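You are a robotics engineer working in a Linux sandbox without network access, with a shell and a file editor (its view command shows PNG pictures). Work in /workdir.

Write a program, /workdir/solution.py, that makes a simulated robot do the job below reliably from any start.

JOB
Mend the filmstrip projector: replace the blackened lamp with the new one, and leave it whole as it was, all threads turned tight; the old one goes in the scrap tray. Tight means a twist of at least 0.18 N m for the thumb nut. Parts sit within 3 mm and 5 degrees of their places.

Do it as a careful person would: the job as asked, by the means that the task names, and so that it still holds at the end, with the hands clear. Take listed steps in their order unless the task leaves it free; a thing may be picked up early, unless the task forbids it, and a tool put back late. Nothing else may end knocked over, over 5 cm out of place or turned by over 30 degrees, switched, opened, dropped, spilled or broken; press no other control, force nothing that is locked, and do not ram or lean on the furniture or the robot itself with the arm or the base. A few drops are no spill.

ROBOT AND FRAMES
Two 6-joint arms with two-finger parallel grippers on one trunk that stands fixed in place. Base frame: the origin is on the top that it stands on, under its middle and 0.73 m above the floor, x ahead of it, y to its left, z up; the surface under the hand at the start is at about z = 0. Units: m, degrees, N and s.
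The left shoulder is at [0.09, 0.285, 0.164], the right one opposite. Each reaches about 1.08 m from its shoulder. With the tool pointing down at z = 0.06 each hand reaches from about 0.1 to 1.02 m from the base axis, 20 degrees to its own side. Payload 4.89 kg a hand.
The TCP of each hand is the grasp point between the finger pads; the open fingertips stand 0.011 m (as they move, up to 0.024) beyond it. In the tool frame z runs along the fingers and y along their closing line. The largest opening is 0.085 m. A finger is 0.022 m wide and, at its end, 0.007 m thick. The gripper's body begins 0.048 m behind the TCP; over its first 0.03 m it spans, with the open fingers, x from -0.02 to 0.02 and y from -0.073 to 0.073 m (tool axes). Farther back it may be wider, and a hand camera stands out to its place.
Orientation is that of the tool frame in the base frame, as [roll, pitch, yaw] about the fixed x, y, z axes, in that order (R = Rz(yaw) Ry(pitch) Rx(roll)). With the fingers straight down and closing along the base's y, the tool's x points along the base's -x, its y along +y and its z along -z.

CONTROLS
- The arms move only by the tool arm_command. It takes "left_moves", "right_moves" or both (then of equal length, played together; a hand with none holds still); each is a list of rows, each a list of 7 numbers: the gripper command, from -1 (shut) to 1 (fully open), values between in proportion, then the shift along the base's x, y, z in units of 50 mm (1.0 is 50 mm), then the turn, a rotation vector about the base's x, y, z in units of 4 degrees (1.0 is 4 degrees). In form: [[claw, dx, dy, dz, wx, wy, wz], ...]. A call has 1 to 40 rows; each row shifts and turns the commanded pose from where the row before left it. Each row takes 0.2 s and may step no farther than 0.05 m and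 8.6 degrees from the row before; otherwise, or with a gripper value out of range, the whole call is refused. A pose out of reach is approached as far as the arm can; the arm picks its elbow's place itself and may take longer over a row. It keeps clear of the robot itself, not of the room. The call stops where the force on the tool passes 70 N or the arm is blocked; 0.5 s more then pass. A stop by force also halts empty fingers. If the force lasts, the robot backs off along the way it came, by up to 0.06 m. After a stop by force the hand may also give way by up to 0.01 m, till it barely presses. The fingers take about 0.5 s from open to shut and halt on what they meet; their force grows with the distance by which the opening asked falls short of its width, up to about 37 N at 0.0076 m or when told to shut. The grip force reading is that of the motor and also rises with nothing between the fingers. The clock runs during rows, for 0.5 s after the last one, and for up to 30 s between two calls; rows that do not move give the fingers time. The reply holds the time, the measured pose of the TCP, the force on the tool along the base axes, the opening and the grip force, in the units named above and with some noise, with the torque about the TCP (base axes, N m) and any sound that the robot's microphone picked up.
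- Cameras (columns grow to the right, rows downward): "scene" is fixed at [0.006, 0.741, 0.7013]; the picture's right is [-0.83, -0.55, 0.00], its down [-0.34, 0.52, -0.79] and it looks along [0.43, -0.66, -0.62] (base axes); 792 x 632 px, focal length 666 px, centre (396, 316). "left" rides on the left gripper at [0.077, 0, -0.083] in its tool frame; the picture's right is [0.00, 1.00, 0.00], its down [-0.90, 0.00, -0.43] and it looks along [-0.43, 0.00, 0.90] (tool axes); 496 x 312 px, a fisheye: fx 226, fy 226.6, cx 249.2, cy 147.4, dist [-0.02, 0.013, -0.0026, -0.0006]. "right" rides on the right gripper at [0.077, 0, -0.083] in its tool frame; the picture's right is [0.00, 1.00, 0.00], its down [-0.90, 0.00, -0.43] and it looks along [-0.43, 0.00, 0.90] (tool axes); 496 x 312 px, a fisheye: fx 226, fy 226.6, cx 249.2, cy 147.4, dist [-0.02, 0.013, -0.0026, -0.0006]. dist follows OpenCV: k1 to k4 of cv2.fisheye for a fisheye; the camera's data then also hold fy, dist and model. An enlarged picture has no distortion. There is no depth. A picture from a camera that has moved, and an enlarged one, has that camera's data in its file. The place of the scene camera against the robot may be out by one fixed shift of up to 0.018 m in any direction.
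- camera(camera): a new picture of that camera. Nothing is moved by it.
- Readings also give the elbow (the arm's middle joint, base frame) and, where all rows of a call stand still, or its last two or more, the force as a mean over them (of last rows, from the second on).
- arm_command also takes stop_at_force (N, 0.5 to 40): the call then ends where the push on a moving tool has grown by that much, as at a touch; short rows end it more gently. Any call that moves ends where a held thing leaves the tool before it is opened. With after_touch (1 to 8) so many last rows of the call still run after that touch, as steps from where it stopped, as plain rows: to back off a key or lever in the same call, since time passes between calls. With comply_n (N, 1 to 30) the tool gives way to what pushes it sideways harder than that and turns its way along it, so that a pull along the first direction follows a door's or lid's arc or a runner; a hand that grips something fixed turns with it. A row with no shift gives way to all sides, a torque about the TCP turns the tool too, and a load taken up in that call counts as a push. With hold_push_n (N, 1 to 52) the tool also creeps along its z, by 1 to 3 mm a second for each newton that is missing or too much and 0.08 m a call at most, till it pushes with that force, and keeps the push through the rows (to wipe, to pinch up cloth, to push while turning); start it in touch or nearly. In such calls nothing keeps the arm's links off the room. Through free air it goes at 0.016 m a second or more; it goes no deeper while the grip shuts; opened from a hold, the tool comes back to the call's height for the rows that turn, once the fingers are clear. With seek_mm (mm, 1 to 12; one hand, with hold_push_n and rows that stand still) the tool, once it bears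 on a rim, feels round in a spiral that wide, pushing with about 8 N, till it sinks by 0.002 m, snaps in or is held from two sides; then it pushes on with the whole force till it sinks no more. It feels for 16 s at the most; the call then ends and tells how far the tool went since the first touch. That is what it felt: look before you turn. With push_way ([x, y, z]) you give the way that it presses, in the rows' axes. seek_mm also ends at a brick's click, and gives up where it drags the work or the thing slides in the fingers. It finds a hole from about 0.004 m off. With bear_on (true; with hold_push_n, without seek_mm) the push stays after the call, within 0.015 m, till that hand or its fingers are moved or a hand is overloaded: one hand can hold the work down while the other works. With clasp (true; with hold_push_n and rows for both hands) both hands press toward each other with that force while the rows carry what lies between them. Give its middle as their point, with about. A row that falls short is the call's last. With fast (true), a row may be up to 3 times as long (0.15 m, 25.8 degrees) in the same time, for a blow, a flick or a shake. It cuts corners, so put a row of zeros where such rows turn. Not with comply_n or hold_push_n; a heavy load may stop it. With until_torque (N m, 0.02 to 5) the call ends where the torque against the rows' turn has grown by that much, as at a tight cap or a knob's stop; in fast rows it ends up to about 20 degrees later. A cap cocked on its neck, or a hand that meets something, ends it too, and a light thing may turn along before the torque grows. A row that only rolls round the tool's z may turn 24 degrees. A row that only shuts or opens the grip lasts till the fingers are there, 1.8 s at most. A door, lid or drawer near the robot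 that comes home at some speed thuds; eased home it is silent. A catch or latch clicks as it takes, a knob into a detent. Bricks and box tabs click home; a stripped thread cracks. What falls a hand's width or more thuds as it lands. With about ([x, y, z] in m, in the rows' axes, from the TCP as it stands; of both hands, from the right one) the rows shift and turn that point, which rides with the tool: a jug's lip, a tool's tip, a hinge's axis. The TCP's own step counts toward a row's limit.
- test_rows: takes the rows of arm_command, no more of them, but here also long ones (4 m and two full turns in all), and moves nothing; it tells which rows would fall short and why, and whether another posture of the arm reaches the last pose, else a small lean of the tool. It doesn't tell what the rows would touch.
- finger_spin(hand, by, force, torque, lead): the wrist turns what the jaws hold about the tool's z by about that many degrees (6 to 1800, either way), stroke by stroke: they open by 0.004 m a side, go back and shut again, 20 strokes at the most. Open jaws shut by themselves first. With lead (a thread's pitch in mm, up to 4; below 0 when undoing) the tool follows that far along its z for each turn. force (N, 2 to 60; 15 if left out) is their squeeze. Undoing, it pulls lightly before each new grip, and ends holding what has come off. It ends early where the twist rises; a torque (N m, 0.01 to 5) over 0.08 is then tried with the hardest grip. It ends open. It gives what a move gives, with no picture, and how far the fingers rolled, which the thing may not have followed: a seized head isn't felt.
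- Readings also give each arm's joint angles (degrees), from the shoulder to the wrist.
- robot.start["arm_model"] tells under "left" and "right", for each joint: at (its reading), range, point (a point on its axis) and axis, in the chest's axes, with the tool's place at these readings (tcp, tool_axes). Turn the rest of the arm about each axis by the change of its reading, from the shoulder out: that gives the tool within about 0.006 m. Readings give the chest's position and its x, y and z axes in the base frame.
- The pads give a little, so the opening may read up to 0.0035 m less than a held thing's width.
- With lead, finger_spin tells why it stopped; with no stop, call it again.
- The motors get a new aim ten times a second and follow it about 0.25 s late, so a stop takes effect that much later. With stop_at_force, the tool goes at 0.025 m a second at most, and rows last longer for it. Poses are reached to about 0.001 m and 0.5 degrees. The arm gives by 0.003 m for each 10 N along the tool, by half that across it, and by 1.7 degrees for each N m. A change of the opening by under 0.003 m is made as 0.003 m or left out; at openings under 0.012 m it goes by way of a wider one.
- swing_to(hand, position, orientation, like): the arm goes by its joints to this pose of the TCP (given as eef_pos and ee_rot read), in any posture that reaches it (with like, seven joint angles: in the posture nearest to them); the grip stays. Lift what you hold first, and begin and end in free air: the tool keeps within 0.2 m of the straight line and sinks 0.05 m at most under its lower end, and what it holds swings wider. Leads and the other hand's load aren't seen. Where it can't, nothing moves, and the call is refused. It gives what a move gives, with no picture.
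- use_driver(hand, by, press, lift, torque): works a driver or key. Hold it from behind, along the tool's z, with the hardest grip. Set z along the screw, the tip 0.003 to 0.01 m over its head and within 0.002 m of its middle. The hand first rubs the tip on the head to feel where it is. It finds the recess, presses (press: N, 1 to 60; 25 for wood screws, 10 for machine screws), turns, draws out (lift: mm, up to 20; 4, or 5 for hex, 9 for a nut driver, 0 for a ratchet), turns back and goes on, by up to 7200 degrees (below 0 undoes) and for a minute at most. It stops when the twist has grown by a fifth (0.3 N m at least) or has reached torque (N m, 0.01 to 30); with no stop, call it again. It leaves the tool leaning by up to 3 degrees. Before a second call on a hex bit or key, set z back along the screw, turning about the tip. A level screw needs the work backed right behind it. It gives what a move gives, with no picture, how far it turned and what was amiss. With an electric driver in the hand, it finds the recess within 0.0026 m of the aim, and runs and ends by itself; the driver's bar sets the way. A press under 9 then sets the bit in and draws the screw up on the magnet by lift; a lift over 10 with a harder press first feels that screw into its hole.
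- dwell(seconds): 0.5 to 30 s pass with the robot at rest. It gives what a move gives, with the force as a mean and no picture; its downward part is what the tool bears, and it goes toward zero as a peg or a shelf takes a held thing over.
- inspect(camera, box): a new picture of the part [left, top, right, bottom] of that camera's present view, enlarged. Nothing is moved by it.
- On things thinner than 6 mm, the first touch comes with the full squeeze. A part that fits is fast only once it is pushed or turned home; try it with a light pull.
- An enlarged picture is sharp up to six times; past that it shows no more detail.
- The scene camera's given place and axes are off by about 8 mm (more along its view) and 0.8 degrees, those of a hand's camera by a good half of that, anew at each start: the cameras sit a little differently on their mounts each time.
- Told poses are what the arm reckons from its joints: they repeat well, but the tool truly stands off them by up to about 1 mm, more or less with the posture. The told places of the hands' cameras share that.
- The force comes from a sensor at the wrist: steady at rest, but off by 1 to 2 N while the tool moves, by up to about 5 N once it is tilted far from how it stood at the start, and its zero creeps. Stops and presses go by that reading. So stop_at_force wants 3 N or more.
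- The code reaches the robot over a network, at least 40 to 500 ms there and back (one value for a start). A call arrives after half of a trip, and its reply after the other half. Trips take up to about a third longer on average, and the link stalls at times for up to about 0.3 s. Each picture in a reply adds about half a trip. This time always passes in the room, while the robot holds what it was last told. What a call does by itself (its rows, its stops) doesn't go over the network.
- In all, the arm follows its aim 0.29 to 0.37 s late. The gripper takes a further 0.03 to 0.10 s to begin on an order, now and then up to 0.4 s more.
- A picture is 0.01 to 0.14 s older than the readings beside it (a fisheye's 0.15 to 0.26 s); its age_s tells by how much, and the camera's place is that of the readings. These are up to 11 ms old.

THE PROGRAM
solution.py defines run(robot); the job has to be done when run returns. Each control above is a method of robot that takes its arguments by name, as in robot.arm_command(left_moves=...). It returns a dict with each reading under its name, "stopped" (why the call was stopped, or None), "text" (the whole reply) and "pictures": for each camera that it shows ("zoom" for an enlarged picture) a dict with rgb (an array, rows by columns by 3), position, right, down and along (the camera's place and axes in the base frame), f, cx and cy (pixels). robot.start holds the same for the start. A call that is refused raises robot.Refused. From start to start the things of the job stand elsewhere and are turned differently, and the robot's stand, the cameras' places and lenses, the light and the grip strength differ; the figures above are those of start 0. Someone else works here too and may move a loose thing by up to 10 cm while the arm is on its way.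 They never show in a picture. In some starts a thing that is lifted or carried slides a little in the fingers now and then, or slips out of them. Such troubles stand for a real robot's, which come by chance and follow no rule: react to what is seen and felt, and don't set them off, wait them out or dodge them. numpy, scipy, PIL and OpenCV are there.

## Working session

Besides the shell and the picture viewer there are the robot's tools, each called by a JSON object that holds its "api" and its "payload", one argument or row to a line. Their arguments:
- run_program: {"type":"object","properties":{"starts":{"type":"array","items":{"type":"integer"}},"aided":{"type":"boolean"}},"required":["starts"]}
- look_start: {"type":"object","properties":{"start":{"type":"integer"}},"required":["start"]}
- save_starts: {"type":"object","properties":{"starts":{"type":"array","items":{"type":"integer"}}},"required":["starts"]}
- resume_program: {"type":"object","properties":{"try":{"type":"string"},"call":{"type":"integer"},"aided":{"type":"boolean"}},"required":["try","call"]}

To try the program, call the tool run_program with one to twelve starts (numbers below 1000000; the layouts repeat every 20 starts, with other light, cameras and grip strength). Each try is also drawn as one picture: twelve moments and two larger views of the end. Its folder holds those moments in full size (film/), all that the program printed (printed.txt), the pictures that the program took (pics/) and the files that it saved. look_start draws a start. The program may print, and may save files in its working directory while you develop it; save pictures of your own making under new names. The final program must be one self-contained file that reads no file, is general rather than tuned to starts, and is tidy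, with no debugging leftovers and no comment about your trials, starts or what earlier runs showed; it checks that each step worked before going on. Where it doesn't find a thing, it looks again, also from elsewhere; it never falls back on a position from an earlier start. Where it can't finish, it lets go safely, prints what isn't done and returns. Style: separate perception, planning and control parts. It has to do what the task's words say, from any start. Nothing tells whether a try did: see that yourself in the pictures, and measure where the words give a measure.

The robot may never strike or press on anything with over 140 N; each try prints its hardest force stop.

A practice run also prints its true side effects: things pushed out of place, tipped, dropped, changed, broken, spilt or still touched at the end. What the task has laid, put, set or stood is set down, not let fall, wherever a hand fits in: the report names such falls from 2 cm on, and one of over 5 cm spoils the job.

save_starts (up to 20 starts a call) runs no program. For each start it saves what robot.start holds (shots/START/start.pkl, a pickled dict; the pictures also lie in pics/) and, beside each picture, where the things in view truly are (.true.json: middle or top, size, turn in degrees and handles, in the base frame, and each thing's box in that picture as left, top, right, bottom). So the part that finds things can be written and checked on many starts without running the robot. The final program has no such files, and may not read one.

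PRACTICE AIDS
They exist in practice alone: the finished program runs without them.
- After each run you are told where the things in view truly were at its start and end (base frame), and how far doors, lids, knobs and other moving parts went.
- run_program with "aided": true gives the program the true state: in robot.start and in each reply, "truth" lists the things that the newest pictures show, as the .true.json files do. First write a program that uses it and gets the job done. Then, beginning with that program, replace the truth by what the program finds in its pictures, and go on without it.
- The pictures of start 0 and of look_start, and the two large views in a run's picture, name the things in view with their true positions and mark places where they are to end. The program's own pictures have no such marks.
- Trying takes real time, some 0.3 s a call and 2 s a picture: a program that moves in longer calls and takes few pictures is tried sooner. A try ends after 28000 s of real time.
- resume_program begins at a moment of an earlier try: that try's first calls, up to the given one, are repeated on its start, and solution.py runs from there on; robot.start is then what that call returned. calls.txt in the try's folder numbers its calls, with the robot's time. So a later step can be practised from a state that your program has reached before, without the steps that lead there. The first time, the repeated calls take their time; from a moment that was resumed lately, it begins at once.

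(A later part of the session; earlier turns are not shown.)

```bash
cd /workdir && cat src/a_geometry.py src/b_models.py
```

```text
"""Replace the blackened lamp of a filmstrip projector with the new one.

The left arm does the work and looks with its own camera. Lengths are in metres, angles in
degrees, and poses are 4 x 4 matrices in the base frame unless a name says otherwise.
"""
import itertools
from copy import copy
from dataclasses import dataclass
from functools import lru_cache, partial

import cv2
import numpy as np
from numpy.linalg import inv, norm
from scipy import ndimage
from scipy.optimize import least_squares
from scipy.spatial.transform import Rotation


class Failure(Exception):
    """A step did not work."""


# ==================================================================================================
# Geometry
# ==================================================================================================

def turn(x=0.0, y=0.0, z=0.0):
    """The pose that turns by a rotation vector."""
    pose = np.eye(4)
    pose[:3, :3] = cv2.Rodrigues(np.radians([x, y, z], dtype=float))[0]
    return pose


def shift(x=0.0, y=0.0, z=0.0):
    pose = np.eye(4)
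    pose[:3, 3] = x, y, z
    return pose


def place(pose):
    return pose[:3, 3]


def carry(pose, points):
    return np.asarray(points) @ pose[:3, :3].T + place(pose)


def turned(pose, rotation):
    """The pose turned about its own origin by a rotation given in the outer frame."""
    return shift(*place(pose)) @ rotation @ shift(*-place(pose)) @ pose


def rotation_between(start, end):
    return Rotation.from_matrix(end[:3, :3] @ start[:3, :3].T).as_rotvec(degrees=True)


def swing(start, end):
    """The rotation vector that takes one unit vector to another by the shortest way."""
    axis = np.cross(start, end)
    return axis / max(norm(axis), 1e-12) * np.degrees(np.arctan2(norm(axis), np.dot(start, end)))


def unit(vectors):
    return vectors / np.maximum(norm(vectors, axis=-1, keepdims=True), 1e-12)


def heading(vector):
    return np.degrees(np.arctan2(vector[1], vector[0]))


def tilt(pose):
    return np.degrees(np.arccos(np.clip(pose[2, 2], -1, 1)))


def grid(xs, ys, z=0.0):
    x, y = np.meshgrid(xs, ys, indexing="ij")
    return np.stack([x, y, np.full_like(x, z)], -1)


def line(start, end, step=0.001):
    """Points along a straight edge, each with the edge's direction."""
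    start, end = np.asarray(start, float), np.asarray(end, float)
    count = int(np.clip(norm(end - start) / step, 2, 100))
    points = start + np.outer((np.arange(count) + 0.5) / count, end - start)
    return np.c_[points, np.tile(unit(end - start), (count, 1))]


def polygon(corners):
    return np.vstack([line(a, b) for a, b in zip(corners, np.roll(corners, -1, 0))])


def rectangle(x0, x1, y0, y1, z):
    return polygon([(x0, y0, z), (x1, y0, z), (x1, y1, z), (x0, y1, z)])


def circle(radius, z, x=0.0, y=0.0):
    angle = np.linspace(0, 2 * np.pi, int(max(24, 6000 * radius)), endpoint=False)
    c, s = np.cos(angle), np.sin(angle)
    return np.c_[x + radius * c, y + radius * s, z + 0 * c, -s, c, 0 * c]


def moved(pose, samples):
    """Points with directions (n x 6) in the outer frame."""
    return np.c_[carry(pose, samples[:, :3]), samples[:, 3:] @ pose[:3, :3].T]


def outer_distance(gaps):
    return norm(np.maximum(gaps, 0), axis=-1) + np.minimum(gaps.max(-1), 0)


class Block:
    """A box between two corners."""

    opaque = True

    def __init__(self, x0, x1, y0, y1, z0, z1):
        self.low, self.high = np.array([x0, y0, z0]), np.array([x1, y1, z1])
        uprights = [line((x, y, z0), (x, y, z1)) for x in (x0, x1) for y in (y0, y1)]
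        self.edges = np.vstack([rectangle(x0, x1, y0, y1, z) for z in (z0, z1)] + uprights)
        self.skin = np.empty((0, 6))
        self.points = np.vstack([self.edges[::7, :3], *itertools.product((x0, x1), (y0, y1), (z0, z1))])

    def distance(self, points):
        return outer_distance(np.maximum(self.low - points, points - self.high))


class Round:
    """A body of revolution about an upright axis, from pairs of height and radius."""

    def __init__(self, *profile, x=0.0, y=0.0, opaque=True):
        self.opaque = opaque
        self.heights, self.radii = np.array(profile, float).T
        self.axis = np.array([x, y])
        self.edges = np.vstack([circle(r, z, x, y) for z, r in (profile[0], profile[-1])])
        self.points = np.vstack([circle(r, z, x, y)[::6, :3] for z, r in profile])
        side = [line((r0, 0, z0), (r1, 0, z1)) for (z0, r0), (z1, r1) in zip(profile, profile[1:])]
        bends = [np.r_[r, 0, z, unit(before[-1, 3:] * (1 - share) + after[0, 3:] * share)]
                 for (z, r), before, after in zip(profile[1:], side, side[1:])
                 for share in np.linspace(0, 1, 12)]
        side = np.vstack(side + bends)
        side[:, 3:] = np.cross([0, 1, 0], side[:, 3:])
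        self.skin = np.vstack([moved(shift(x, y) @ turn(z=a), side) for a in range(0, 360, 5)])

    def distance(self, points):
        z = points[..., 2]
        out = norm(points[..., :2] - self.axis, axis=-1) - np.interp(z, self.heights, self.radii)
        along = np.maximum(self.heights[0] - z, z - self.heights[-1])
        return outer_distance(np.stack([out, along], -1))


class Shape:
    """Solids whose edges show in a picture, marks drawn on them, and bulk that only takes room."""

    def __init__(self, solids=(), marks=(), bulk=()):
        self.solids = [*solids, *bulk]
        self.edges = np.vstack([np.empty((0, 6)), *(solid.edges for solid in solids), *marks])
        self.skin = np.vstack([np.empty((0, 6)), *(solid.skin for solid in solids)])
        self.points = np.vstack([solid.points for solid in self.solids])
        self.middle = np.round((self.points.min(0) + self.points.max(0)) / 2, 3)
        self.radius = norm(self.points - self.middle, axis=1).max()

    def distance(self, points, opaque=False):
        return np.min([solid.distance(points) for solid in self.solids if solid.opaque or not opaque], axis=0)

    def outline(self, eye):
        """Edges and rims as they run for an eye in the shape's frame, hidden ones included."""
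        sight = unit(eye - self.skin[:, :3])
        rim = np.abs(np.sum(sight * self.skin[:, 3:], 1)) < 0.045
        rims = np.c_[self.skin[rim, :3], np.cross(sight[rim], self.skin[rim, 3:])]
        return np.vstack([self.edges, rims])


@dataclass
class Body:
    shape: Shape
    pose: np.ndarray

    @property
    def middle(self):
        return carry(self.pose, self.shape.middle)

    @property
    def points(self):
        return carry(self.pose, self.shape.points)

    def distance(self, points, opaque=False):
        return self.shape.distance(carry(inv(self.pose), points), opaque)

    def gap(self, other, enough=0.03):
        """The distance to another body; beyond `enough` it is only a lower bound."""
        bound = norm(self.middle - other.middle) - self.shape.radius - other.shape.radius
        if bound > enough:
            return bound
        return min(self.distance(other.points).min(), other.distance(self.points).min())


# ==================================================================================================
# Models of the hand and of the things
# ==================================================================================================

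FULL_OPENING = 0.085
PAD = 0.011
DOWN = turn(y=180)
CAMERA = Shape(bulk=[Block(0.050, 0.110, -0.028, 0.028, -0.135, -0.070),
                     Block(0.030, 0.080, -0.028, 0.028, -0.150, -0.110)])


def fingertip(opening):
    """How far the fingertips stand beyond the TCP."""
    return 0.0245 - 0.0135 * (opening / FULL_OPENING) ** 2.6


@lru_cache(maxsize=None)
def gripper(millimetres):
    """The gripper at an opening, in the tool frame."""
    tip, gap = fingertip(millimetres / 1000), millimetres / 2000
    links = [(PAD, 0.008, tip - 0.020, tip), (0.013, 0.015, tip - 0.042, tip - 0.020),
             (0.020, 0.032, -0.050, tip - 0.042)]
    fingers = [Block(-x, x, *sorted((side * gap, side * (gap + thick))), z0, z1)
               for x, thick, z0, z1 in links for side in (-1, 1)]
    return Shape(bulk=fingers + [Block(-0.020, 0.020, -0.073, 0.073, -0.085, -0.048),
                                 Block(-0.039, 0.039, -0.060, 0.060, -0.180, -0.085)])


def hand(tool, opening):
    return Body(gripper(round(opening * 1000)), tool)


# Each tint tests a pixel's redness, blueness and brightness: log ratios, relative to the table's.
TINTS = {
    "table": lambda r, b, v: (r + b < 0.13) & (r > -0.2) & (r < 0.09) & (b > -0.13) & (b < 0.12),
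    "blue": lambda r, b, v: (b > 0.13) & (b - r > 0.14),
    "red": lambda r, b, v: (r > 0.6) & (b > -0.3),
    "wood": lambda r, b, v: (r > 0.18) & (r < 0.5) & (b < -0.08) & (b > -0.42),
    "brass": lambda r, b, v: np.where(((b < -0.24) & (r > 0.08) & (r < 0.7)) | ((v > 0.45) & (b < 0.05)) | (v > 0.7),
                                      1.0, 0.5 * ((b < -0.05) & (r > 0.1) & (r < 0.7))),
    "clear": lambda r, b, v: (r + b > 0.075) & (r < 0.28) & (b > -0.04) & (b - r < 0.13) & (v > -0.8),
    "black": lambda r, b, v: (r + b > 0.11) & (r < 0.45) & (b > -0.1) & (b - r < 0.16) & (v < -0.1),
}


def patch(x0, x1, y0, y1, z, columns=4, rows=4):
    return grid(np.linspace(x0, x1, columns), np.linspace(y0, y1, rows), z).reshape(-1, 3)


def rings(radius, *heights, count=8):
    angle = np.linspace(0, 2 * np.pi, count, endpoint=False)
    return np.array([(radius * np.cos(a), radius * np.sin(a), z) for z in heights for a in angle])


def border(x0, x1, y0, y1, z, count=24):
    points = rectangle(x0, x1, y0, y1, z)[:, :3]
    return points[::len(points) // count]


@dataclass
class Pinch:
    """A way to hold a part. The pads meet `height` up its axis and reach `depth` past that point."""
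    height: float
    depth: float
    width: float
    opening: float
    way: tuple = None  # the closing line in the part's frame; None for any diameter


@dataclass
class Kind:
    """A sort of thing. Its frame stands on the middle of its foot, with z up."""
    shape: Shape
    patches: list  # (tint, points) that tell it in a picture; "not " before a tint turns the test round
    period: float = 0  # the turn about z after which it looks the same; 0 if it is round
    rests: tuple = ((0, 0),)  # the turns about x and y in which it can lie, the most upright first
    pinches: tuple = ()
    support: float = 0.4  # the share of its outline that has to show as edges

    def resting(self, rest):
        """The pose in which it lies on the plane z = 0, its middle over the origin."""
        pose = turn(*rest) @ shift(*-self.shape.middle)
        return shift(z=-carry(pose, self.shape.points)[:, 2].min()) @ pose


POST = 0.042
POST_TOP = 0.150
TRAY_FLOOR = 0.004

# The projector's frame stands under the lamp, with x along the two posts and the lens toward -y.
PROJECTOR = Kind(
    Shape([Block(-0.0622, 0.0622, -0.155, 0.0445, 0, 0.028),
           Block(-0.0505, 0.0505, -0.0245, 0.0245, 0.028, 0.036),
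           *(Round((0.036, 0.005), (0.112, 0.005), x=x) for x in (-POST, POST)),
           *(Round((0.112, 0.003), (0.149, 0.003), (POST_TOP, 0.002), x=x) for x in (-POST, POST)),
           *(Round((0.028, 0.012), (0.092, 0.012), x=x, y=-0.068) for x in (-0.046, 0.046)),
           *(Round((0.092, 0.0068), (0.102, 0.0065), x=x, y=-0.068) for x in (-0.046, 0.046))],
          bulk=[Block(-0.031, 0.031, -0.072, -0.057, 0.028, 0.107),
                Block(-0.019, 0.019, -0.150, -0.030, 0.055, 0.094),
                Round((0.036, 0.018), (0.042, 0.018)), Round((0.042, 0.011), (0.052, 0.011))]),
    [("blue", np.vstack([patch(-0.056, -0.04, -0.148, -0.1, 0.028, 2), patch(0.04, 0.056, -0.148, -0.1, 0.028, 2),
                         patch(-0.056, 0.056, 0.038, 0.038, 0.028, 8, 1)])),
     ("blue", patch(-0.026, 0.026, -0.065, -0.065, 0.105, 6, 1)),
     ("not blue", patch(-0.012, 0.012, -0.145, -0.085, 0.08, 3)),
     ("not blue", patch(-0.046, 0.046, -0.074, -0.062, 0.092, 2, 3)),
     ("not blue", border(-0.072, 0.072, -0.165, 0.055, 0.028))],
    period=360, support=0.25)

HOOD = Kind(
    Shape([Block(-0.055, 0.055, -0.029, 0.029, 0, 0.104)],
          [rectangle(x - 0.0015, x + 0.0015, -0.02, 0.02, 0.104) for x in 0.008 * np.arange(-2, 3)]),
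    [("blue", border(-0.053, 0.053, -0.027, 0.027, 0.102)), ("blue", border(-0.053, 0.053, -0.027, 0.027, 0.002))],
    period=180, pinches=(Pinch(0.095, 0.010, 0.058, 0.080, (0, 1, 0)),))

BAR = Kind(
    Shape([Block(-0.05, 0.05, -0.011, 0.011, 0, 0.0025), Block(-0.0175, 0.0175, -0.007, 0.007, 0.0025, 0.017)],
          [circle(0.0042, 0.0025, x) for x in (-POST, POST)]),
    [("brass", border(-0.048, 0.048, -0.008, 0.008, 0.002))],
    period=180, pinches=(Pinch(0.012, 0.0055, 0.014, 0.034, (0, 1, 0)),))

CHIMNEY = Kind(
    Shape([Round((0, 0.022), (0.075, 0.022))], [circle(0.022, 0.058), circle(0.022, 0.008)]),
    [("black", np.vstack([rings(0.019, 0.061, 0.073), rings(0.008, 0.067)]))],
    rests=((0, 0), (0, 90), (0, -90), (0, 180)), pinches=(Pinch(0.068, 0.008, 0.044, 0.062),))

NUT = Kind(
    Shape([Round((0.004, 0.0132), (0.014, 0.0132))], [circle(0.0032, 0.014)], [Round((0, 0.006), (0.004, 0.006))]),
    [("brass", rings(0.011, 0.006, 0.013))],
    rests=((0, 0), (0, 90), (0, -90), (0, 180)), pinches=(Pinch(0.009, 0.006, 0.027, 0.045),))


def lamp_kind(glass):
    return Kind(
        Shape([Round((0, 0.008), (0.018, 0.008)),
               Round((0.018, 0.008), (0.0247, 0.0123), (0.052, 0.0123), (0.0597, 0.0085), (0.062, 0.001),
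                     opaque=glass == "black")]),
        [(glass, np.vstack([rings(0.010, 0.028, 0.04, 0.052), rings(0.004, 0.058)])),
         ("brass", rings(0.005, 0.005, 0.011, 0.017))],
        rests=((0, 0), (0, 90), (0, -90)),
        pinches=(Pinch(0.041, 0.009, 0.0245, 0.039), Pinch(0.031, 0.008, 0.062, 0.078, (0, 0, 1))))


TRAY = Kind(
    Shape(marks=[rectangle(-0.055, 0.055, -0.045, 0.045, z) for z in (0.001, 0.020)],
          bulk=[Block(-0.055, 0.055, -0.045, 0.045, 0, TRAY_FLOOR),
                *(Block(x - 0.002, x + 0.002, -0.045, 0.045, 0, 0.020) for x in (-0.053, 0.053)),
                *(Block(-0.055, 0.055, y - 0.002, y + 0.002, 0, 0.020) for y in (-0.043, 0.043))]),
    [("red", border(-0.051, 0.051, -0.041, 0.041, 0.018)), ("not red", border(-0.064, 0.064, -0.054, 0.054, 0.018))],
    period=180)

HOLDER = Kind(
    Shape([Block(-0.04, 0.04, -0.04, 0.04, 0, 0.010), Round((0.010, 0.013), (0.022, 0.013))]),
    [("wood", border(-0.037, 0.037, -0.037, 0.037, 0.010)), ("not wood", border(-0.047, 0.047, -0.047, 0.047, 0.005))],
    period=90)

LEAFLET = Kind(
    Shape([Block(0, 0.002, -0.21, 0.21, 0, 0.297)]),
    [("clear", np.array([(0, y, z) for y in np.linspace(-0.202, 0.202, 12) for z in (0.008, 0.11)])),
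     ("table", patch(-0.012, -0.012, -0.2, 0.2, -0.006, 1, 12)),
     ("not clear", np.array([(0, y, z) for y in (-0.222, 0.222) for z in (0.01, 0.04, 0.07, 0.1)]))],
    period=360, rests=((0, 26.8),))

KINDS = {"projector": PROJECTOR, "leaflet": LEAFLET, "tray": TRAY, "holder": HOLDER,
         "hood": HOOD, "clamp bar": BAR, "chimney": CHIMNEY, "first nut": NUT, "second nut": NUT,
         "old lamp": lamp_kind("black"), "new lamp": lamp_kind("clear")}


@dataclass
class Seat:
    """Where a part sits on the projector, and how high over that it first meets its guide."""
    pose: np.ndarray
    entry: float


SEATS = {"old lamp": Seat(shift(z=0.042), 0.010), "new lamp": Seat(shift(z=0.042), 0.010),
         "chimney": Seat(shift(z=0.036), 0.006), "clamp bar": Seat(shift(z=0.112), 0.038),
         "hood": Seat(shift(z=0.030), 0.019),
         "first nut": Seat(shift(-POST, 0, 0.134), 0.016), "second nut": Seat(shift(POST, 0, 0.134), 0.016)}
NUTS = ("first nut", "second nut")
COVERS = ("chimney", "clamp bar", "hood")
SUPPORTS = ("projector", "tray", "holder")
```

```bash
cd /workdir && cat src/c_perception.py
```

```text
# ==================================================================================================
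# Perception
# ==================================================================================================

CONTRAST = np.array([[0.58, 0.58, 0.58], [2.1, -2.1, 0], [1.2, 1.2, -2.4]], np.float32)
MAP_CELL = 0.004
MAP = grid(np.arange(0.04, 0.70, MAP_CELL), np.arange(-0.56, 0.60, MAP_CELL))


def camera_pose(picture):
    pose = shift(*picture["position"])
    axes = np.array([picture["right"], picture["down"], picture["along"]]).T
    pose[:3, :3] = Rotation.from_matrix(axes).as_matrix()
    return pose


def project(lens, camera, points):
    local = carry(inv(camera), points)
    flat = local[..., :2] / np.maximum(local[..., 2:], 1e-4)
    if "dist" in lens:
        angle = np.arctan(norm(flat, axis=-1, keepdims=True))
        flat = unit(flat) * angle * np.polyval([*lens["dist"][::-1], 1], angle ** 2)
    return flat * (lens["f"], lens.get("fy", lens["f"])) + (lens["cx"], lens["cy"])


def nudge(values):
    """The pose for a shift in millimetres and a rotation vector."""
    return shift(*np.asarray(values[:3]) / 1000) @ turn(*values[3:6])


def sample(image, pixels, outside=0.0):
    count = pixels.size // 2
    rows = np.resize(pixels.astype(np.float32), (count // 512 + 1, 512, 2))
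    found = cv2.remap(image, rows, None, cv2.INTER_LINEAR, borderMode=cv2.BORDER_CONSTANT, borderValue=outside)
    return found.reshape(-1, *image.shape[2:])[:count].reshape(pixels.shape[:-1] + image.shape[2:])


class View:
    """A picture, the pose of its camera, and by name the bodies that were known when it was taken."""

    def __init__(self, picture, correction, table_colour, bodies):
        self.lens = picture
        self.camera = camera_pose(picture) @ correction
        self.eye = place(self.camera)
        self.bodies = bodies
        rgb = cv2.GaussianBlur(picture["rgb"].astype(np.float32), (0, 0), 1.0)
        self.size = np.array(rgb.shape[1::-1])
        contrast = rgb @ CONTRAST.T
        self.dx = cv2.Sobel(contrast, cv2.CV_32F, 1, 0) / 8
        self.dy = cv2.Sobel(contrast, cv2.CV_32F, 0, 1) / 8
        self.grain = 1.0 + 1.5 * np.median(np.sqrt((self.dx ** 2 + self.dy ** 2).sum(-1)))
        red, green, blue = np.moveaxis(np.log(rgb + 6), -1, 0)
        self.colour = np.stack([red - green, blue - green, (red + green + blue) / 3], -1)
        if table_colour is None:
            seen = sample(self.colour, self.project(MAP[5:100, 65:250]), (np.nan,) * 3)
            table_colour = np.nanmedian(seen, axis=(0, 1))
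        self.table_colour = table_colour

    def without(self, *names):
        view = copy(self)
        view.bodies = {name: body for name, body in self.bodies.items() if name not in names}
        return view

    def project(self, points):
        return project(self.lens, self.camera, points)

    def pixel_size(self, point):
        return norm(point - self.eye) / self.lens["f"]

    def mask(self, bodies, margin=2):
        """The pixels that the bodies cover."""
        mask = np.zeros(self.size[::-1], np.uint8)
        for body in bodies:
            for solid in body.shape.solids:
                points = carry(body.pose, solid.points)
                points = points[(points - self.eye) @ self.camera[:3, 2] > 0.02]
                if len(points) > 2:
                    cv2.fillConvexPoly(mask, cv2.convexHull(self.project(points).astype(np.int32)), 1)
        return cv2.dilate(mask, np.ones((2 * margin + 1,) * 2, np.uint8)) > 0

    def tint(self, name):
        image = np.float32(TINTS[name.removeprefix("not ")](*np.moveaxis(self.colour - self.table_colour, -1, 0)))
        return 1 - image if name.startswith("not ") else image

    def shows(self, points, bodies=()):
        """Which points lie in the picture with no body before them."""
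        pixels = self.project(points)
        seen = np.all((pixels > 5) & (pixels < self.size - 6), -1)
        if "dist" in self.lens:
            seen &= norm(pixels - self.size / 2, axis=-1) < 0.46 * self.size[0]
        ways, lengths = unit(self.eye - points), norm(self.eye - points, axis=-1)
        for body in (*bodies, *self.bodies.values()):
            reach = np.maximum(np.sum((body.middle - points) * ways, -1, keepdims=True), 0)
            rays = np.flatnonzero(seen & (norm(points + reach * ways - body.middle, axis=-1) < body.shape.radius))
            gone = np.full(len(rays), 0.0006)
            while len(rays):
                gap = body.distance(points[rays] + gone[:, None] * ways[rays], opaque=True)
                seen[rays[gap < -0.0002]] = False
                gone += np.maximum(gap, 0.0003 + 0.15 * np.minimum(gone, 0.015))
                going = seen[rays] & (gone < np.minimum(reach[rays, 0] + body.shape.radius, lengths[rays]))
                rays, gone = rays[going], gone[going]
        return seen

    def outline(self, body, spacing=4):
        """The body's visible edge points in its own frame, and the edges' normals in the picture."""
        local = body.shape.outline(carry(inv(body.pose), self.eye))
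        world = moved(body.pose, local)
        pixels = self.project(world[:, :3])
        along = unit(self.project(world[:, :3] + 1e-4 * world[:, 3:]) - pixels)
        seen = np.flatnonzero(self.shows(world[:, :3], [body]))
        _, first = np.unique(pixels[seen] // spacing, axis=0, return_index=True)
        keep = seen[first]
        return local[keep, :3], along[keep, ::-1] * (1, -1)

    def edges_at(self, pixels, normals):
        """The contrast along the normals, and how clearly it is an edge that runs that way (0 to 1)."""
        dx, dy = sample(self.dx, pixels), sample(self.dy, pixels)
        nx, ny = normals[..., :1], normals[..., 1:]
        across, along = norm(dx * nx + dy * ny, axis=-1), norm(dy * nx - dx * ny, axis=-1)
        return across, np.maximum(across ** 2 - 3 * along ** 2, 0) / (across ** 2 + self.grain ** 2)

    def edge_offsets(self, pixels, normals, reach):
        """How far the nearest clear edge lies along each normal, and how clear it is."""
        steps = np.arange(-reach - 1, reach + 1.1, 0.5)
        contrast, clarity = self.edges_at(pixels[:, None] + steps[:, None] * normals[:, None], normals[:, None])
        before, here, after = contrast[:, :-2], contrast[:, 1:-1], contrast[:, 2:]
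        clarity = clarity[:, 1:-1] * ((here >= before) & (here > after))
        best = np.arange(len(pixels)), np.argmax(clarity * here ** 0.3 * np.exp(-(steps[1:-1] / reach) ** 2), 1)
        bend = np.minimum(before - 2 * here + after, -1e-6)[best]
        return steps[1:-1][best[1]] + np.clip(0.25 * (before - after)[best] / bend, -0.3, 0.3), clarity[best]


class Colours:
    """How well a thing of one kind would account for the colours in a view (0 to 1)."""

    def __init__(self, view, kind):
        self.view, self.kind = view, kind
        hidden = view.mask(body for name, body in view.bodies.items() if name not in SUPPORTS)
        self.maps = [cv2.GaussianBlur(np.where(hidden, np.float32(0.5), view.tint(tint)), (0, 0), 1.0)
                     for tint, _ in kind.patches]

    def score(self, pose, shifts=np.zeros((1, 3))):
        shares = [sample(image, self.view.project(carry(pose, points) + shifts[:, None]), 0.5).mean(-1)
                  for image, (_, points) in zip(self.maps, self.kind.patches)]
        if self.kind.pinches:
            around = carry(pose, self.kind.shape.middle) + rings(self.kind.shape.radius + 0.006, 0, count=16)
            shares.append(1 - sample(self.maps[0], self.view.project(around + shifts[:, None]), 0.5).mean(-1))
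        return np.prod(shares, 0) ** (1 / len(shares))

    def search(self, resting, centre, radius, count=3):
        """The best poses on the level of `centre` and within `radius` of it."""
        size = self.kind.shape.radius
        step = np.clip(size / 12, 0.0025, 0.007)
        span = np.arange(-radius, radius, step)
        spots = grid(span, span).reshape(-1, 3)
        spots = spots[norm(spots, axis=1) < radius] + centre
        anchors = carry(resting, self.kind.patches[0][1])
        slack = round(norm(anchors[:, :2], axis=1).min() / self.view.pixel_size(centre))
        wanted = cv2.dilate(np.float32(self.maps[0] > 0.7), np.ones((2 * slack + 1,) * 2))
        spots = spots[sample(wanted, self.view.project(spots + (0, 0, anchors[:, 2].mean()))) > 0.5]
        if not len(spots):
            return []
        period = self.kind.period if abs(resting[2, 2]) > 0.99 else 360
        twist = np.degrees(2 * step / size) * (period > 0)
        yaws = np.arange(0, period, twist) if period else [0]
        scores = np.array([self.score(turn(z=yaw) @ resting, spots) for yaw in yaws])
        poses = []
        while len(poses) < count and scores.max() > 0.45:
            yaw, spot = np.unravel_index(scores.argmax(), scores.shape)
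            poses.append(self.polish(shift(*spots[spot]) @ turn(z=yaws[yaw]) @ resting, step, twist))
            scores[:, norm(spots - spots[spot], axis=1) < min(size, 0.04)] = 0
        return poses

    def polish(self, pose, step, twist):
        for scale in (1, 0.5, 0.25):
            shifts = patch(-1, 1, -1, 1, 0, 5, 5) * step * scale
            pivot = shift(*carry(pose, self.kind.shape.middle))
            poses = [pivot @ turn(z=share * twist * scale) @ inv(pivot) @ pose for share in (0, -0.3, 0.3, -0.6, 0.6)]
            scores = np.array([self.score(trial, shifts) - 0.1 * norm(shifts, axis=1) for trial in poses])
            best = np.unravel_index(scores.argmax(), scores.shape)
            pose = shift(*shifts[best[1]]) @ poses[best[0]]
        return pose


def slide(view, body, radius, axes):
    """The body's pose, shifted in the x-y plane of `axes` to where its outline meets most edges."""
    points, normals = view.outline(body, spacing=7)
    if len(points) < 8:
        return body.pose
    step = 2 * view.pixel_size(body.middle)
    span = step * np.arange(-(radius // step), radius // step + 1)
    shifts = grid(span, span).reshape(-1, 3) @ axes[:3, :3].T
    _, clarity = view.edges_at(view.project(carry(body.pose, points) + shifts[:, None]), normals)
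    return shift(*shifts[np.argmax(clarity.mean(1) - 2 * norm(shifts, axis=1))]) @ body.pose


def fit_edges(views, body, spread, axes, reaches=(7, 4, 2.5, 2)):
    """The pose at which the body's outline lies on the edges in the views, and their support (0 to 1).

    `spread` tells how far it may lie from the given pose, in millimetres and degrees along `axes`.
    """
    pivot = shift(*body.middle - place(axes)) @ axes
    stiffness = np.asarray(spread, float) ** -2
    values = np.zeros(6)

    def pose_at(trial):
        return pivot @ nudge(trial) @ inv(pivot) @ body.pose

    def pixels_at(trial):
        pose = pose_at(trial)
        return [view.project(carry(pose, points)) for view, (points, _) in zip(views, outlines)]

    for index, reach in enumerate(reaches):
        if index % 2 == 0:
            outlines = [view.outline(Body(body.shape, pose_at(values))) for view in views]
            if min(len(points) for points, _ in outlines) < 15:
                return body.pose, 0.0
            normals = np.vstack([normal for _, normal in outlines])
        for _ in range(2):
            pixels = pixels_at(values)
            offsets, clarity = np.hstack([view.edge_offsets(spots, normal, reach)
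                                          for view, spots, (_, normal) in zip(views, pixels, outlines)])
            slopes = np.stack([np.sum((np.vstack(pixels_at(values + 0.01 * way)) - np.vstack(pixels)) * normals, 1)
                               for way in np.eye(6)], 1) / 0.01
            change = np.zeros(6)
            for width in np.array([1, 0.6, 0.4, 0.3, 0.3]) * reach:
                weights = 0.25 * clarity / (1 + ((offsets - slopes @ change) / width) ** 2) ** 2
                change = np.linalg.solve(slopes.T @ (weights[:, None] * slopes) + np.diag(stiffness),
                                         slopes.T @ (weights * offsets) - stiffness * values)
            values = values + change
    return pose_at(values), float(np.mean(clarity * np.exp(-((offsets - slopes @ change) / 1.5) ** 2)))


def solve_mount(views, poses):
    """The camera's error on its mount and the hood's pose, from the hood's pose as each view has it."""
    corners = patch(-0.05, 0.05, -0.028, 0.028, 0.104, 3, 3)
    level = shift(*place(poses[0])[:2], SEATS["hood"].pose[2, 3]) @ turn(z=heading(poses[0][:3, 0]))

    def hood(values):
        return level @ nudge([*values[6:9], 0, 0, values[9]])

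    def misses(values):
        pixels = [(project(view.lens, view.camera @ nudge(values), carry(hood(values), corners))
                   - view.project(carry(pose, corners))).ravel() for view, pose in zip(views, poses)]
        return np.r_[np.concatenate(pixels), values[:3] / 3, values[3:6] / 0.3, values[8] / 0.4]

    result = least_squares(misses, np.zeros(10))
    return nudge(result.x), hood(result.x), float(np.sqrt(np.mean(result.fun ** 2)))


class Table:
    """Which part of the table is bare, and what lies on it besides the things of the job."""

    def __init__(self):
        self.bare = np.zeros(MAP.shape[:2], bool)
        self.covered = np.zeros(MAP.shape[:2], bool)
        self.room = np.zeros(MAP.shape[:2])
        self.heaps = np.ones(MAP.shape[:2])

    def update(self, view):
        pixels = view.project(MAP)
        steep = unit(view.eye - MAP)[..., 2] > 0.6
        seen = steep & (sample(np.float32(view.mask(view.bodies.values(), margin=4)), pixels, 1.0) == 0)
        bare = sample(view.tint("table"), pixels) > 0.5
        self.bare[seen], self.covered[seen] = bare[seen], ~bare[seen]
        self.room = ndimage.distance_transform_edt(ndimage.binary_closing(self.bare)) * MAP_CELL
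        heaps = ndimage.binary_opening(self.covered, np.ones((5, 5)))
        self.heaps = (ndimage.distance_transform_edt(~heaps) - ndimage.distance_transform_edt(heaps)) * MAP_CELL

    def distance(self, points):
        """How far points are from the unknown things, which are taken for steep heaps."""
        cells = ((points - MAP[0, 0]) / MAP_CELL)[:, :2].T
        aside = ndimage.map_coordinates(self.heaps, cells, order=1, mode="nearest")
        return np.maximum(0.55 * points[:, 2] + 0.83 * aside, points[:, 2] - 0.09)


class Scene:
    """What is known of the things: their poses, which are on the projector and which is held."""

    def __init__(self):
        self.poses = {}
        self.mounted = set()
        self.held = None
        self.in_hand = None
        self.table = Table()

    def body(self, name):
        return Body(KINDS[name].shape, self.poses[name])

    def bodies(self, *without):
        return {name: self.body(name) for name in self.poses if name not in (self.held, *without)}

    def load(self, tool, in_hand=None):
        return Body(KINDS[self.held].shape, tool @ (self.in_hand if in_hand is None else in_hand))

    def let_go(self, tool):
        self.poses[self.held], self.held = tool @ self.in_hand, None

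    def seat(self, name):
        return self.poses["projector"] @ SEATS[name].pose

    def record(self, name, pose):
        """Note a pose; of those that look the same, the one nearest to the last known."""
        before, period = self.poses.get(name), KINDS[name].period
        if before is not None and period:
            pose = max((pose @ turn(z=angle) for angle in range(0, 360, period)),
                       key=lambda twin: twin[:3, 0] @ before[:3, 0])
        if name == "projector":
            for part in self.mounted:
                self.poses[part] = pose @ (SEATS[part].pose if before is None else inv(before) @ self.poses[part])
        self.poses[name] = pose


class Eye:
    """Finds and measures things with the hand's camera, from wherever the hand is."""

    FLAT = (10, 10, 0.3, 0.1, 0.1, 10)
    RAISED = (10, 10, 5, 0.3, 0.3, 10)
    LOOSE = (10, 10, 6, 10, 10, 10)
    PINCHED = (6, 0.5, 6, 0.3, 5, 0.7)

    def __init__(self, arm, scene):
        self.arm, self.scene = arm, scene
        self.lens = arm.robot.start["pictures"][arm.side]
        self.mount = inv(arm.pose) @ camera_pose(self.lens)
        self.correction = np.eye(4)
        self.table_colour = None

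    def view(self, point=None, half=None):
        """The whole picture, or an enlarged one that shows `half` to each side of a point."""
        if point is None:
            picture = self.arm.call("camera", camera=self.arm.side)["pictures"][self.arm.side]
        else:
            camera = self.arm.pose @ self.mount @ self.correction
            size = np.array(self.lens["rgb"].shape[1::-1])
            reach = np.clip(self.lens["f"] * np.arctan(half / norm(point - place(camera))), 30, size.min() / 2)
            middle = np.clip(project(self.lens, camera, point), reach, size - reach)
            box = [int(edge) for edge in (*(middle - reach), *(middle + reach))]
            picture = self.arm.call("inspect", camera=self.arm.side, box=box)["pictures"]["zoom"]
        tool = camera_pose(picture) @ inv(self.mount)
        bodies = {"hand": hand(tool, self.arm.opening), **self.scene.bodies()}
        if self.scene.held:
            bodies[self.scene.held] = self.scene.load(tool)
        view = View(picture, self.correction, self.table_colour, bodies)
        self.table_colour = view.table_colour
        return view

    def close_view(self, name):
        body = self.scene.load(self.arm.pose) if name == self.scene.held else self.scene.body(name)
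        if name == "projector":
            return self.view(carry(body.pose, (0, -0.02, 0.1)), 0.085)
        return self.view(body.middle, body.shape.radius + 0.018)

    def measure(self, name, views, spread=FLAT, radius=0.010):
        """Refine the pose of a thing that is about where it was. Tells whether it is there."""
        views = [view.without(name) for view in views]
        shape = KINDS[name].shape
        pose = slide(views[-1], self.scene.body(name), radius, np.eye(4))
        pose, support = fit_edges(views, Body(shape, pose), spread, np.eye(4))
        there = support > KINDS[name].support
        if there:
            self.scene.record(name, pose)
        return there

    def measure_load(self):
        """Refine the held part's pose in the hand. Tells whether it was seen there."""
        name = self.scene.held
        view = self.close_view(name).without(name)
        tool, load = view.bodies["hand"].pose, self.scene.load(view.bodies["hand"].pose)
        fits = []
        for pitch in (0, -8, 8, -16, 16):
            pivot = tool @ shift(z=0.015)
            pose = slide(view, Body(load.shape, pivot @ turn(y=pitch) @ inv(pivot) @ load.pose), 0.008, tool)
            fits.append(fit_edges([view], Body(load.shape, pose), self.PINCHED, tool))
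            if fits[-1][1] > KINDS[name].support + 0.12:
                break
        pose, support = max(fits, key=lambda fit: fit[1])
        if support > KINDS[name].support:
            self.scene.in_hand = inv(tool) @ pose
        return support > KINDS[name].support

    def sightings(self, name, view, centre, radius, count):
        """Poses that the colours speak for, the likeliest first."""
        kind = KINDS[name]
        colours = Colours(view, kind)
        poses = [pose for rest in kind.rests if rest != (0, -90)
                 for pose in colours.search(kind.resting(rest), centre, radius, count)]
        return sorted(poses, key=lambda pose: -colours.score(pose)[0])

    def rested(self, body, view):
        """The body moved toward the eye until it no longer sticks in what lies under it."""
        supports = [other for name, other in view.bodies.items() if name in SUPPORTS]
        for rise in np.arange(0, 0.016, 0.002):
            raised = Body(body.shape, shift(*rise * unit(view.eye - body.middle)) @ body.pose)
            if all(raised.gap(support) > -0.0025 for support in supports):
                return raised
        return None

    def find(self, name, wide, centre, radius, level=0.0):
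        """Search a wide view for a thing, and make sure of it in an enlarged one."""
        kind, riders = KINDS[name], self.scene.mounted if name == "projector" else ()
        spread = self.RAISED if kind.pinches else self.FLAT
        tried = []
        for pose in self.sightings(name, wide.without(name, *riders), np.r_[centre[:2], level], radius, 6):
            body = Body(kind.shape, pose)
            if kind.pinches and self.rested(body, wide) is None or any(norm(body.middle - m) < 0.02 for m in tried):
                continue
            tried.append(body.middle)
            view = self.view(body.middle, 1.3 * body.shape.radius + 0.02).without(name, *riders)
            colours, fits = Colours(view, kind), []
            for near in self.sightings(name, view, np.r_[body.middle[:2], level], 0.03, 1):
                start = self.rested(Body(kind.shape, near), view) if kind.pinches else Body(kind.shape, near)
                if start is not None:
                    view.bodies.update({part: Body(KINDS[part].shape, near @ SEATS[part].pose) for part in riders})
                    start.pose = slide(view, start, 0.006, np.eye(4))
                    fit, support = fit_edges([view], start, self.RAISED if riders else spread, np.eye(4))
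                    fits.append((support, colours.score(fit)[0], fit))
            support, colour, fit = max(fits, key=lambda f: f[0] * f[1], default=(0, 0, None))
            if colour > 0.5 and colour * support > 0.6 * kind.support:
                self.scene.record(name, fit)
                return True
            if len(tried) == 4:
                break
        return False

    def missing(self):
        """The things that should be in sight but show neither their colour nor their outline."""
        names, wide = [], self.view()
        for name, body in self.scene.bodies(*self.scene.mounted).items():
            view = wide.without(name, *(self.scene.mounted if name == "projector" else ()))
            tint, points = KINDS[name].patches[0]
            points = carry(body.pose, points)
            points = points[view.shows(points) & (unit(view.eye - points)[:, 2] > 0.5)]
            faded = len(points) > 10 and sample(view.tint(tint), view.project(points)).mean() < 0.3
            if faded and not self.measure(name, [self.close_view(name)]):
                names.append(name)
        return names
```

```bash
cd /workdir && cat src/d_planning.py src/e_control.py
```

```text
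# ==================================================================================================
# Planning
# ==================================================================================================

def straight(start, end, step=0.03, other_way=False):
    """Poses from one to another along a line; `other_way` takes the long way round the tool's z."""
    lean = swing(start[:3, 2], end[:3, 2])
    roll = heading((inv(turned(start, turn(*lean))) @ end)[:3, 0])
    if other_way:
        roll -= np.copysign(360, roll)
    way = place(end) - place(start)
    count = int(np.ceil(max(norm(way) / step, np.hypot(norm(lean), roll) / 8, 1)))
    return [shift(*way * share) @ turned(start, turn(*lean * share)) @ turn(z=roll * share)
            for share in np.arange(1, count + 1) / count]


def pointing_down(point, yaw=0.0, pitch=0.0):
    return shift(*point) @ turn(z=yaw) @ DOWN @ turn(y=pitch)


def at_height(pose, height):
    return shift(z=height - pose[2, 3]) @ pose


def backed_off(tool, distance=0.055):
    return tool @ shift(z=-distance)


class Chain:
    """The arm's joints, to keep a path within their ranges and the wrist clear of things."""

    def __init__(self, start, side):
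        model, chest = start["arm_model"][side], np.array(start["chest position"])
        self.used = [index for index, axis in enumerate(model["axis"]) if norm(axis) > 0.5]
        self.points = np.array(model["point"])[self.used] + chest
        self.axes = unit(np.array(model["axis"])[self.used])
        self.rest = np.array(model["at"])[self.used]
        self.limits = np.array(model["range"])[self.used] + (4, -4)
        self.tool = shift(*(model["tcp"] + chest))
        self.tool[:3, :3] = Rotation.from_matrix(np.array(model["tool_axes"]).T).as_matrix()

    def forward(self, angles):
        motion, points, axes = np.eye(4), [], []
        for point, axis, angle in zip(self.points, self.axes, angles - self.rest):
            points.append(carry(motion, point))
            axes.append(motion[:3, :3] @ axis)
            motion = motion @ shift(*point) @ turn(*axis * angle) @ shift(*-point)
        return motion @ self.tool, np.array(points), np.array(axes)

    def wrists(self, path, joints):
        """The wrist's joint centres along a path, or None where a joint would leave its range."""
        angles, centres = np.array(joints)[self.used], []
        for goal in path:
            for _ in range(12):
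                tool, points, axes = self.forward(angles)
                error = np.r_[place(goal) - place(tool), np.radians(rotation_between(tool, goal))]
                if np.abs(error).max() < 1e-3:
                    break
                slopes = np.c_[np.cross(axes, place(tool) - points), axes].T
                change = np.linalg.solve(slopes.T @ slopes + 1e-6 * np.eye(6), slopes.T @ error)
                angles = angles + np.degrees(np.clip(change, -0.5, 0.5))
            if np.abs(error).max() > 1e-3 or np.any((angles < self.limits[:, 0]) | (angles > self.limits[:, 1])):
                return None
            centres += [points[3] - 0.02 * axes[3], points[4], points[5]]
        return np.array(centres)


@dataclass
class Grip:
    """How a part is to be taken: the pinch, the part's pose, and its pose in the tool frame."""
    pinch: Pinch
    part: np.ndarray
    in_hand: np.ndarray

    @property
    def tool(self):
        return self.part @ inv(self.in_hand)


def grip_on(kind, pose, pinch, closing, lean):
    """The grip that closes along a level direction, the tool leaning about it."""
    if not kind.period:
        across = np.cross(pose[:3, 2], (0, 0, 1)) if pinch.way else closing
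        pose = pose @ turn(z=heading(pose[:3, :3].T @ across) - 90)
    if pinch.way:
        closing = pose[:3, :3] @ pinch.way * np.sign(pose[:3, :3] @ pinch.way @ closing)
    tool = pointing_down(carry(pose, (0, 0, pinch.height)), heading(closing) - 90)
    tool = turned(tool, turn(*swing(tool[:3, 1], closing))) @ turn(y=lean)
    sine, cosine = np.sin(np.radians(lean)), np.cos(np.radians(lean))
    beyond = (pinch.depth - (PAD - 0.005 * abs(sine)) * abs(sine)) / cosine
    tool = tool @ shift(0.005 * sine, 0, beyond - fingertip(pinch.width))
    return Grip(pinch, pose, inv(tool) @ pose)


def grips(kind, pose):
    """Every grip on a part as it lies, the plainest first."""
    for pinch in kind.pinches:
        if pinch.way:
            lines = [pose[:3, :3] @ pinch.way]
        elif abs(pose[2, 2]) < 0.9:
            lines = [unit(np.cross(pose[:3, 2], (0, 0, 1)))]
        else:
            lines = [turn(z=yaw)[:3, 1] for yaw in range(0, 180, 30)]
        closings = sorted((line * side for line in lines for side in (1, -1) if abs(line[2]) < 0.5),
                          key=lambda closing: -closing[1])
        for lean, closing in itertools.product((0, 50, 58, -32, 20, -20) if not pinch.way else (0, 15, -15), closings):
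            yield grip_on(kind, pose, pinch, closing, lean)


def rests_within_reach(kind, in_hand, opening):
    """The rests in which a part so held can be set down with the hand above the table."""
    for rest in kind.rests:
        tool = kind.resting(rest) @ inv(in_hand)
        if tool[2, 2] < -0.45 and lowest(tool, opening) > 0.0003:
            yield rest


def lowest(tool, opening):
    return min(hand(tool, opening).points[:, 2].min(), Body(CAMERA, tool).points[:, 2].min() - 0.004)


def thinned(spots, apart):
    kept = []
    for spot in spots:
        if all(norm(spot - other) > apart for other in kept):
            kept.append(spot)
            yield spot


class Planner:
    """Chooses grips, places and paths that are within reach and clear of the things."""

    MARGIN = 0.018
    WRIST = 0.065

    def __init__(self, arm, scene):
        self.arm, self.scene = arm, scene
        self.chain = Chain(arm.robot.start, arm.side)

    def clearance(self, tool, opening, without=(), loaded=False):
        movers = [hand(tool, opening), Body(CAMERA, tool)] + ([self.scene.load(tool)] if loaded else [])
        gaps = [mover.gap(body) for mover in movers for body in self.scene.bodies(*without).values()]
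        return min(*gaps, *(self.scene.table.distance(mover.points).min() for mover in movers))

    def passable(self, tool, opening):
        loaded = self.scene.held is not None
        height = min(lowest(tool, opening), self.scene.load(tool).points[:, 2].min() if loaded else 1)
        return height > 0.3 or height > self.MARGIN and self.clearance(tool, opening, (), loaded) > self.MARGIN

    def reachable(self, path):
        wrists = self.chain.wrists(path, self.arm.joints)
        if wrists is None:
            return False
        gaps = [wrists[:, 2], *(body.distance(wrists) for body in self.scene.bodies().values())]
        return np.min(gaps) > self.WRIST and self.arm.reaches(path)

    def route(self, goal, opening, then=None):
        """A path up, across and down to the goal from which `then` can be reached, or None."""
        start = self.arm.pose
        last = [] if then is None else straight(goal, then)
        for other_way in (False, True):
            if self.chain.wrists(straight(start, goal, 0.1, other_way)[::-3][::-1] + last, self.arm.joints) is None:
                continue
            for height in np.arange(max(start[2, 3], goal[2, 3]), 0.5, 0.02):
                up, over = at_height(start, height), at_height(goal, height)
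                across = straight(up, over, other_way=other_way)
                if all(self.passable(tool, opening) for tool in [up, *across]):
                    path = straight(start, up) + across + straight(over, goal)
                    if self.reachable(path + last):
                        return path
                    break
        return None

    def first_route(self, goals):
        for goal in goals:
            path = self.passable(goal, self.arm.opening) and self.route(goal, self.arm.opening)
            if path:
                return path
        raise Failure("no way leads there")

    def room(self, name, grip):
        """How far the open hand stays from other things on its way to a grip."""
        without = ("projector", *self.scene.mounted) if name in self.scene.mounted else (name,)
        return min(self.clearance(backed_off(grip.tool, back), grip.pinch.opening, without) for back in (0, 0.025, 0.055))

    def grip(self, name):
        """A grip on a part and the path to its approach: one that lets it be stood up, if any does."""
        ranked = []
        for order, grip in enumerate(self.options(name)):
            rest = next(rests_within_reach(KINDS[name], grip.in_hand, grip.pinch.width), None)
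            room = self.room(name, grip) if rest and lowest(grip.tool, grip.pinch.width) > 0 else 0
            if room > 0.001:
                ranked.append((abs(rest[1]), room < 0.004, order, grip))
        for *_, grip in sorted(ranked)[:16]:
            path = self.route(backed_off(grip.tool), grip.pinch.opening, then=grip.tool)
            if path:
                return grip, path
        raise Failure(f"no grip on the {name} is free and within reach")

    def leads_on(self, name, pose):
        """Whether a part laid down so could be taken again in a way that brings it nearer to standing."""
        kind = KINDS[name]
        for grip in grips(kind, pose):
            rest = next(rests_within_reach(kind, grip.in_hand, grip.pinch.width), None)
            if rest and abs(rest[1]) < tilt(pose) - 45 and self.room(name, grip) > 0.015:
                over = at_height(grip.tool, 0.3)
                for other_way in (False, True):
                    path = straight(self.arm.pose, over, 0.1, other_way) + straight(over, grip.tool, 0.1)
                    if self.reachable(path):
                        return True
        return False

    def options(self, name):
        """The grips on a part; on the projector they come from above, across the line of the posts."""
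        kind, pose, across = KINDS[name], self.scene.poses[name], self.scene.poses["projector"][:3, 1]
        if name not in self.scene.mounted:
            return list(grips(kind, pose))
        return [grip_on(kind, pose, kind.pinches[0], closing, 0)
                for closing in sorted((across, -across), key=lambda closing: -closing[1])]

    def renewed(self, name, grip):
        """The same grip for a part whose pose has been measured again."""
        return min((option for option in self.options(name) if option.pinch is grip.pinch),
                   key=lambda option: norm(rotation_between(option.tool, grip.tool)))

    def spots(self, name):
        """Bare places on the table for the held part, the nearest first."""
        shape = KINDS[name].shape
        size = shape.radius if tilt(self.scene.load(self.arm.pose).pose) > 45 else norm(shape.points[:, :2], axis=1).max()
        spots = MAP[::4, ::4][self.scene.table.room[::4, ::4] > size + 0.012]
        for other, body in self.scene.bodies(*self.scene.mounted).items():
            apart = 0.05 if KINDS[other].pinches else 0.022
            spots = spots[body.distance(spots + (0, 0, 0.01)) > size + apart]
        shoulder = self.chain.points[0]
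        spots = spots[np.abs(norm((spots - shoulder)[:, :2], axis=1) - 0.48) < 0.19]
        spots = spots[np.argsort(norm((spots - place(self.arm.pose))[:, :2], axis=1))]
        return list(itertools.islice(thinned(spots, 0.04), 30))

    def placings(self, name, pinch, rest, spots, leans):
        """Poses of the tool that bring the held part to a rest at the spots, with room round the hand."""
        level = KINDS[name].resting(rest) @ inv(self.scene.in_hand)
        level = turn(z=heading(self.arm.pose[:3, 1]) - heading(level[:3, 1])) @ level
        for lean, spot, yaw in itertools.product(leans, spots, (0, -45, 45, -90, 90, -135, 135, 180)):
            tool = shift(*spot) @ turn(y=-lean) @ turn(z=yaw) @ level
            if min(self.clearance(pose, pinch.opening) for pose in (tool, backed_off(tool))) > 0.012:
                yield tool

    def set_down(self, name, pinch, spots, leans=(0,)):
        """A pose for the held part at one of the spots, and the hand's path to over it."""
        in_hand = self.scene.in_hand
        for rest in rests_within_reach(KINDS[name], in_hand, pinch.width):
            for tool in itertools.islice(self.placings(name, pinch, rest, spots, leans), 120):
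                if rest == (0, 0) or self.leads_on(name, tool @ in_hand):
                    path = self.route(shift(z=0.025) @ tool, pinch.width, then=tool)
                    if path:
                        return tool @ in_hand, path
        raise Failure(f"there is no free place for the {name}")
# ==================================================================================================
# Control
# ==================================================================================================

class Dropped(Failure):
    """The held part has left the fingers."""


class Arm:
    """One arm of the robot. Every move checks that it got there and still holds what it held."""

    ROW_SHIFT, ROW_TURN, ROWS = 0.05, 4.0, 40
    GIVE = 0.0003

    def __init__(self, robot, side):
        self.robot, self.side = robot, side
        self.readings = dict(robot.start)
        self.claw = 1.0
        self.held_width = None
        self.sounds = ""

    def reading(self, name):
        return self.readings[f"{self.side}_{name}"]

    @property
    def pose(self):
        pose = shift(*self.reading("eef_pos"))
        pose[:3, :3] = Rotation.from_euler("xyz", self.reading("ee_rot"), degrees=True).as_matrix()
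        return pose

    @property
    def joints(self):
        return self.reading("joint angles")

    @property
    def opening(self):
        return self.reading("grip_width")

    @property
    def force(self):
        return np.array(self.reading("contact_force"))

    def call(self, control, **arguments):
        try:
            reply = getattr(self.robot, control)(**arguments)
        except self.robot.Refused as refusal:
            raise Failure(f"{control} was refused: {refusal}") from None
        self.readings.update(reply)
        self.sounds += " ".join(text for text in reply["text"].splitlines() if text.startswith("heard"))
        return reply

    def rows(self, path):
        return [[self.claw, *map(float, (place(end) - place(start)) / self.ROW_SHIFT),
                 *map(float, rotation_between(start, end) / self.ROW_TURN)]
                for start, end in zip([self.pose, *path], path)]

    def still(self, count):
        return [[self.claw, 0, 0, 0, 0, 0, 0]] * count

    def command(self, rows, **options):
        """Play rows. Returns why they were stopped, or None."""
        for first in range(0, len(rows), self.ROWS):
            reply = self.call("arm_command", **{f"{self.side}_moves": rows[first:first + self.ROWS]}, **options)
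            if self.held_width is not None and self.opening < 0.5 * self.held_width:
                raise Dropped("the part slipped out of the fingers")
            if "out of reach" in reply["text"]:
                raise Failure("the arm fell short of its goal")
            if reply["stopped"]:
                return reply["stopped"]
        return None

    def reaches(self, path):
        poses = path[::-(len(path) // self.ROWS + 1)][::-1]
        return "every row is in reach" in self.call("test_rows", **{f"{self.side}_moves": self.rows(poses)})["text"]

    def follow(self, path):
        """Go along a path through free air and come to rest."""
        stopped = self.command(self.rows(path) + self.still(2))
        if stopped or norm(place(self.pose) - place(path[-1])) > 0.006:
            raise Failure(f"the hand did not get to its goal: {stopped}")

    def move(self, goal, step=0.02):
        self.follow(straight(self.pose, goal, step))

    def feel(self, goal, force=5.0):
        """Go slowly toward a goal. Tells whether a touch stopped the hand."""
        return self.command(self.rows(straight(self.pose, goal, 0.004)), stop_at_force=force) is not None

    def ease(self, rise):
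        """Raise the hand's aim a little, whether or not the hand can follow."""
        self.command(self.rows([shift(z=rise) @ self.pose]) + self.still(2))

    def press(self, force, **options):
        """Push straight down, then take the push off."""
        self.command(self.still(10), hold_push_n=force, push_way=[0, 0, -1], **options)
        if self.force[2] > 4:
            self.ease(self.GIVE * self.force[2])

    def open(self, width):
        self.claw, self.held_width = float(np.clip(2 * width / FULL_OPENING - 1, -1, 1)), None
        self.command(self.still(2))

    def close(self, width):
        """Shut the fingers. Tells whether they hold something about that wide."""
        self.claw = -1.0
        self.command(self.still(2))
        if abs(self.opening - width) < 0.0035:
            self.held_width = width
        return self.held_width is not None

    def spin(self, angle, **options):
        """Turn a nut stroke by stroke. Returns how far the fingers rolled, and why they stopped."""
        self.held_width = None
        reply = self.call("finger_spin", hand=self.side, by=angle, force=30, lead=np.copysign(1.0, angle), **options)
        self.claw = -1.0 if self.reading("finger_force") > 10 else 2 * self.opening / FULL_OPENING - 1
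        return reply.get("fingers rolled", 0.0), reply["stopped"] or ""
```

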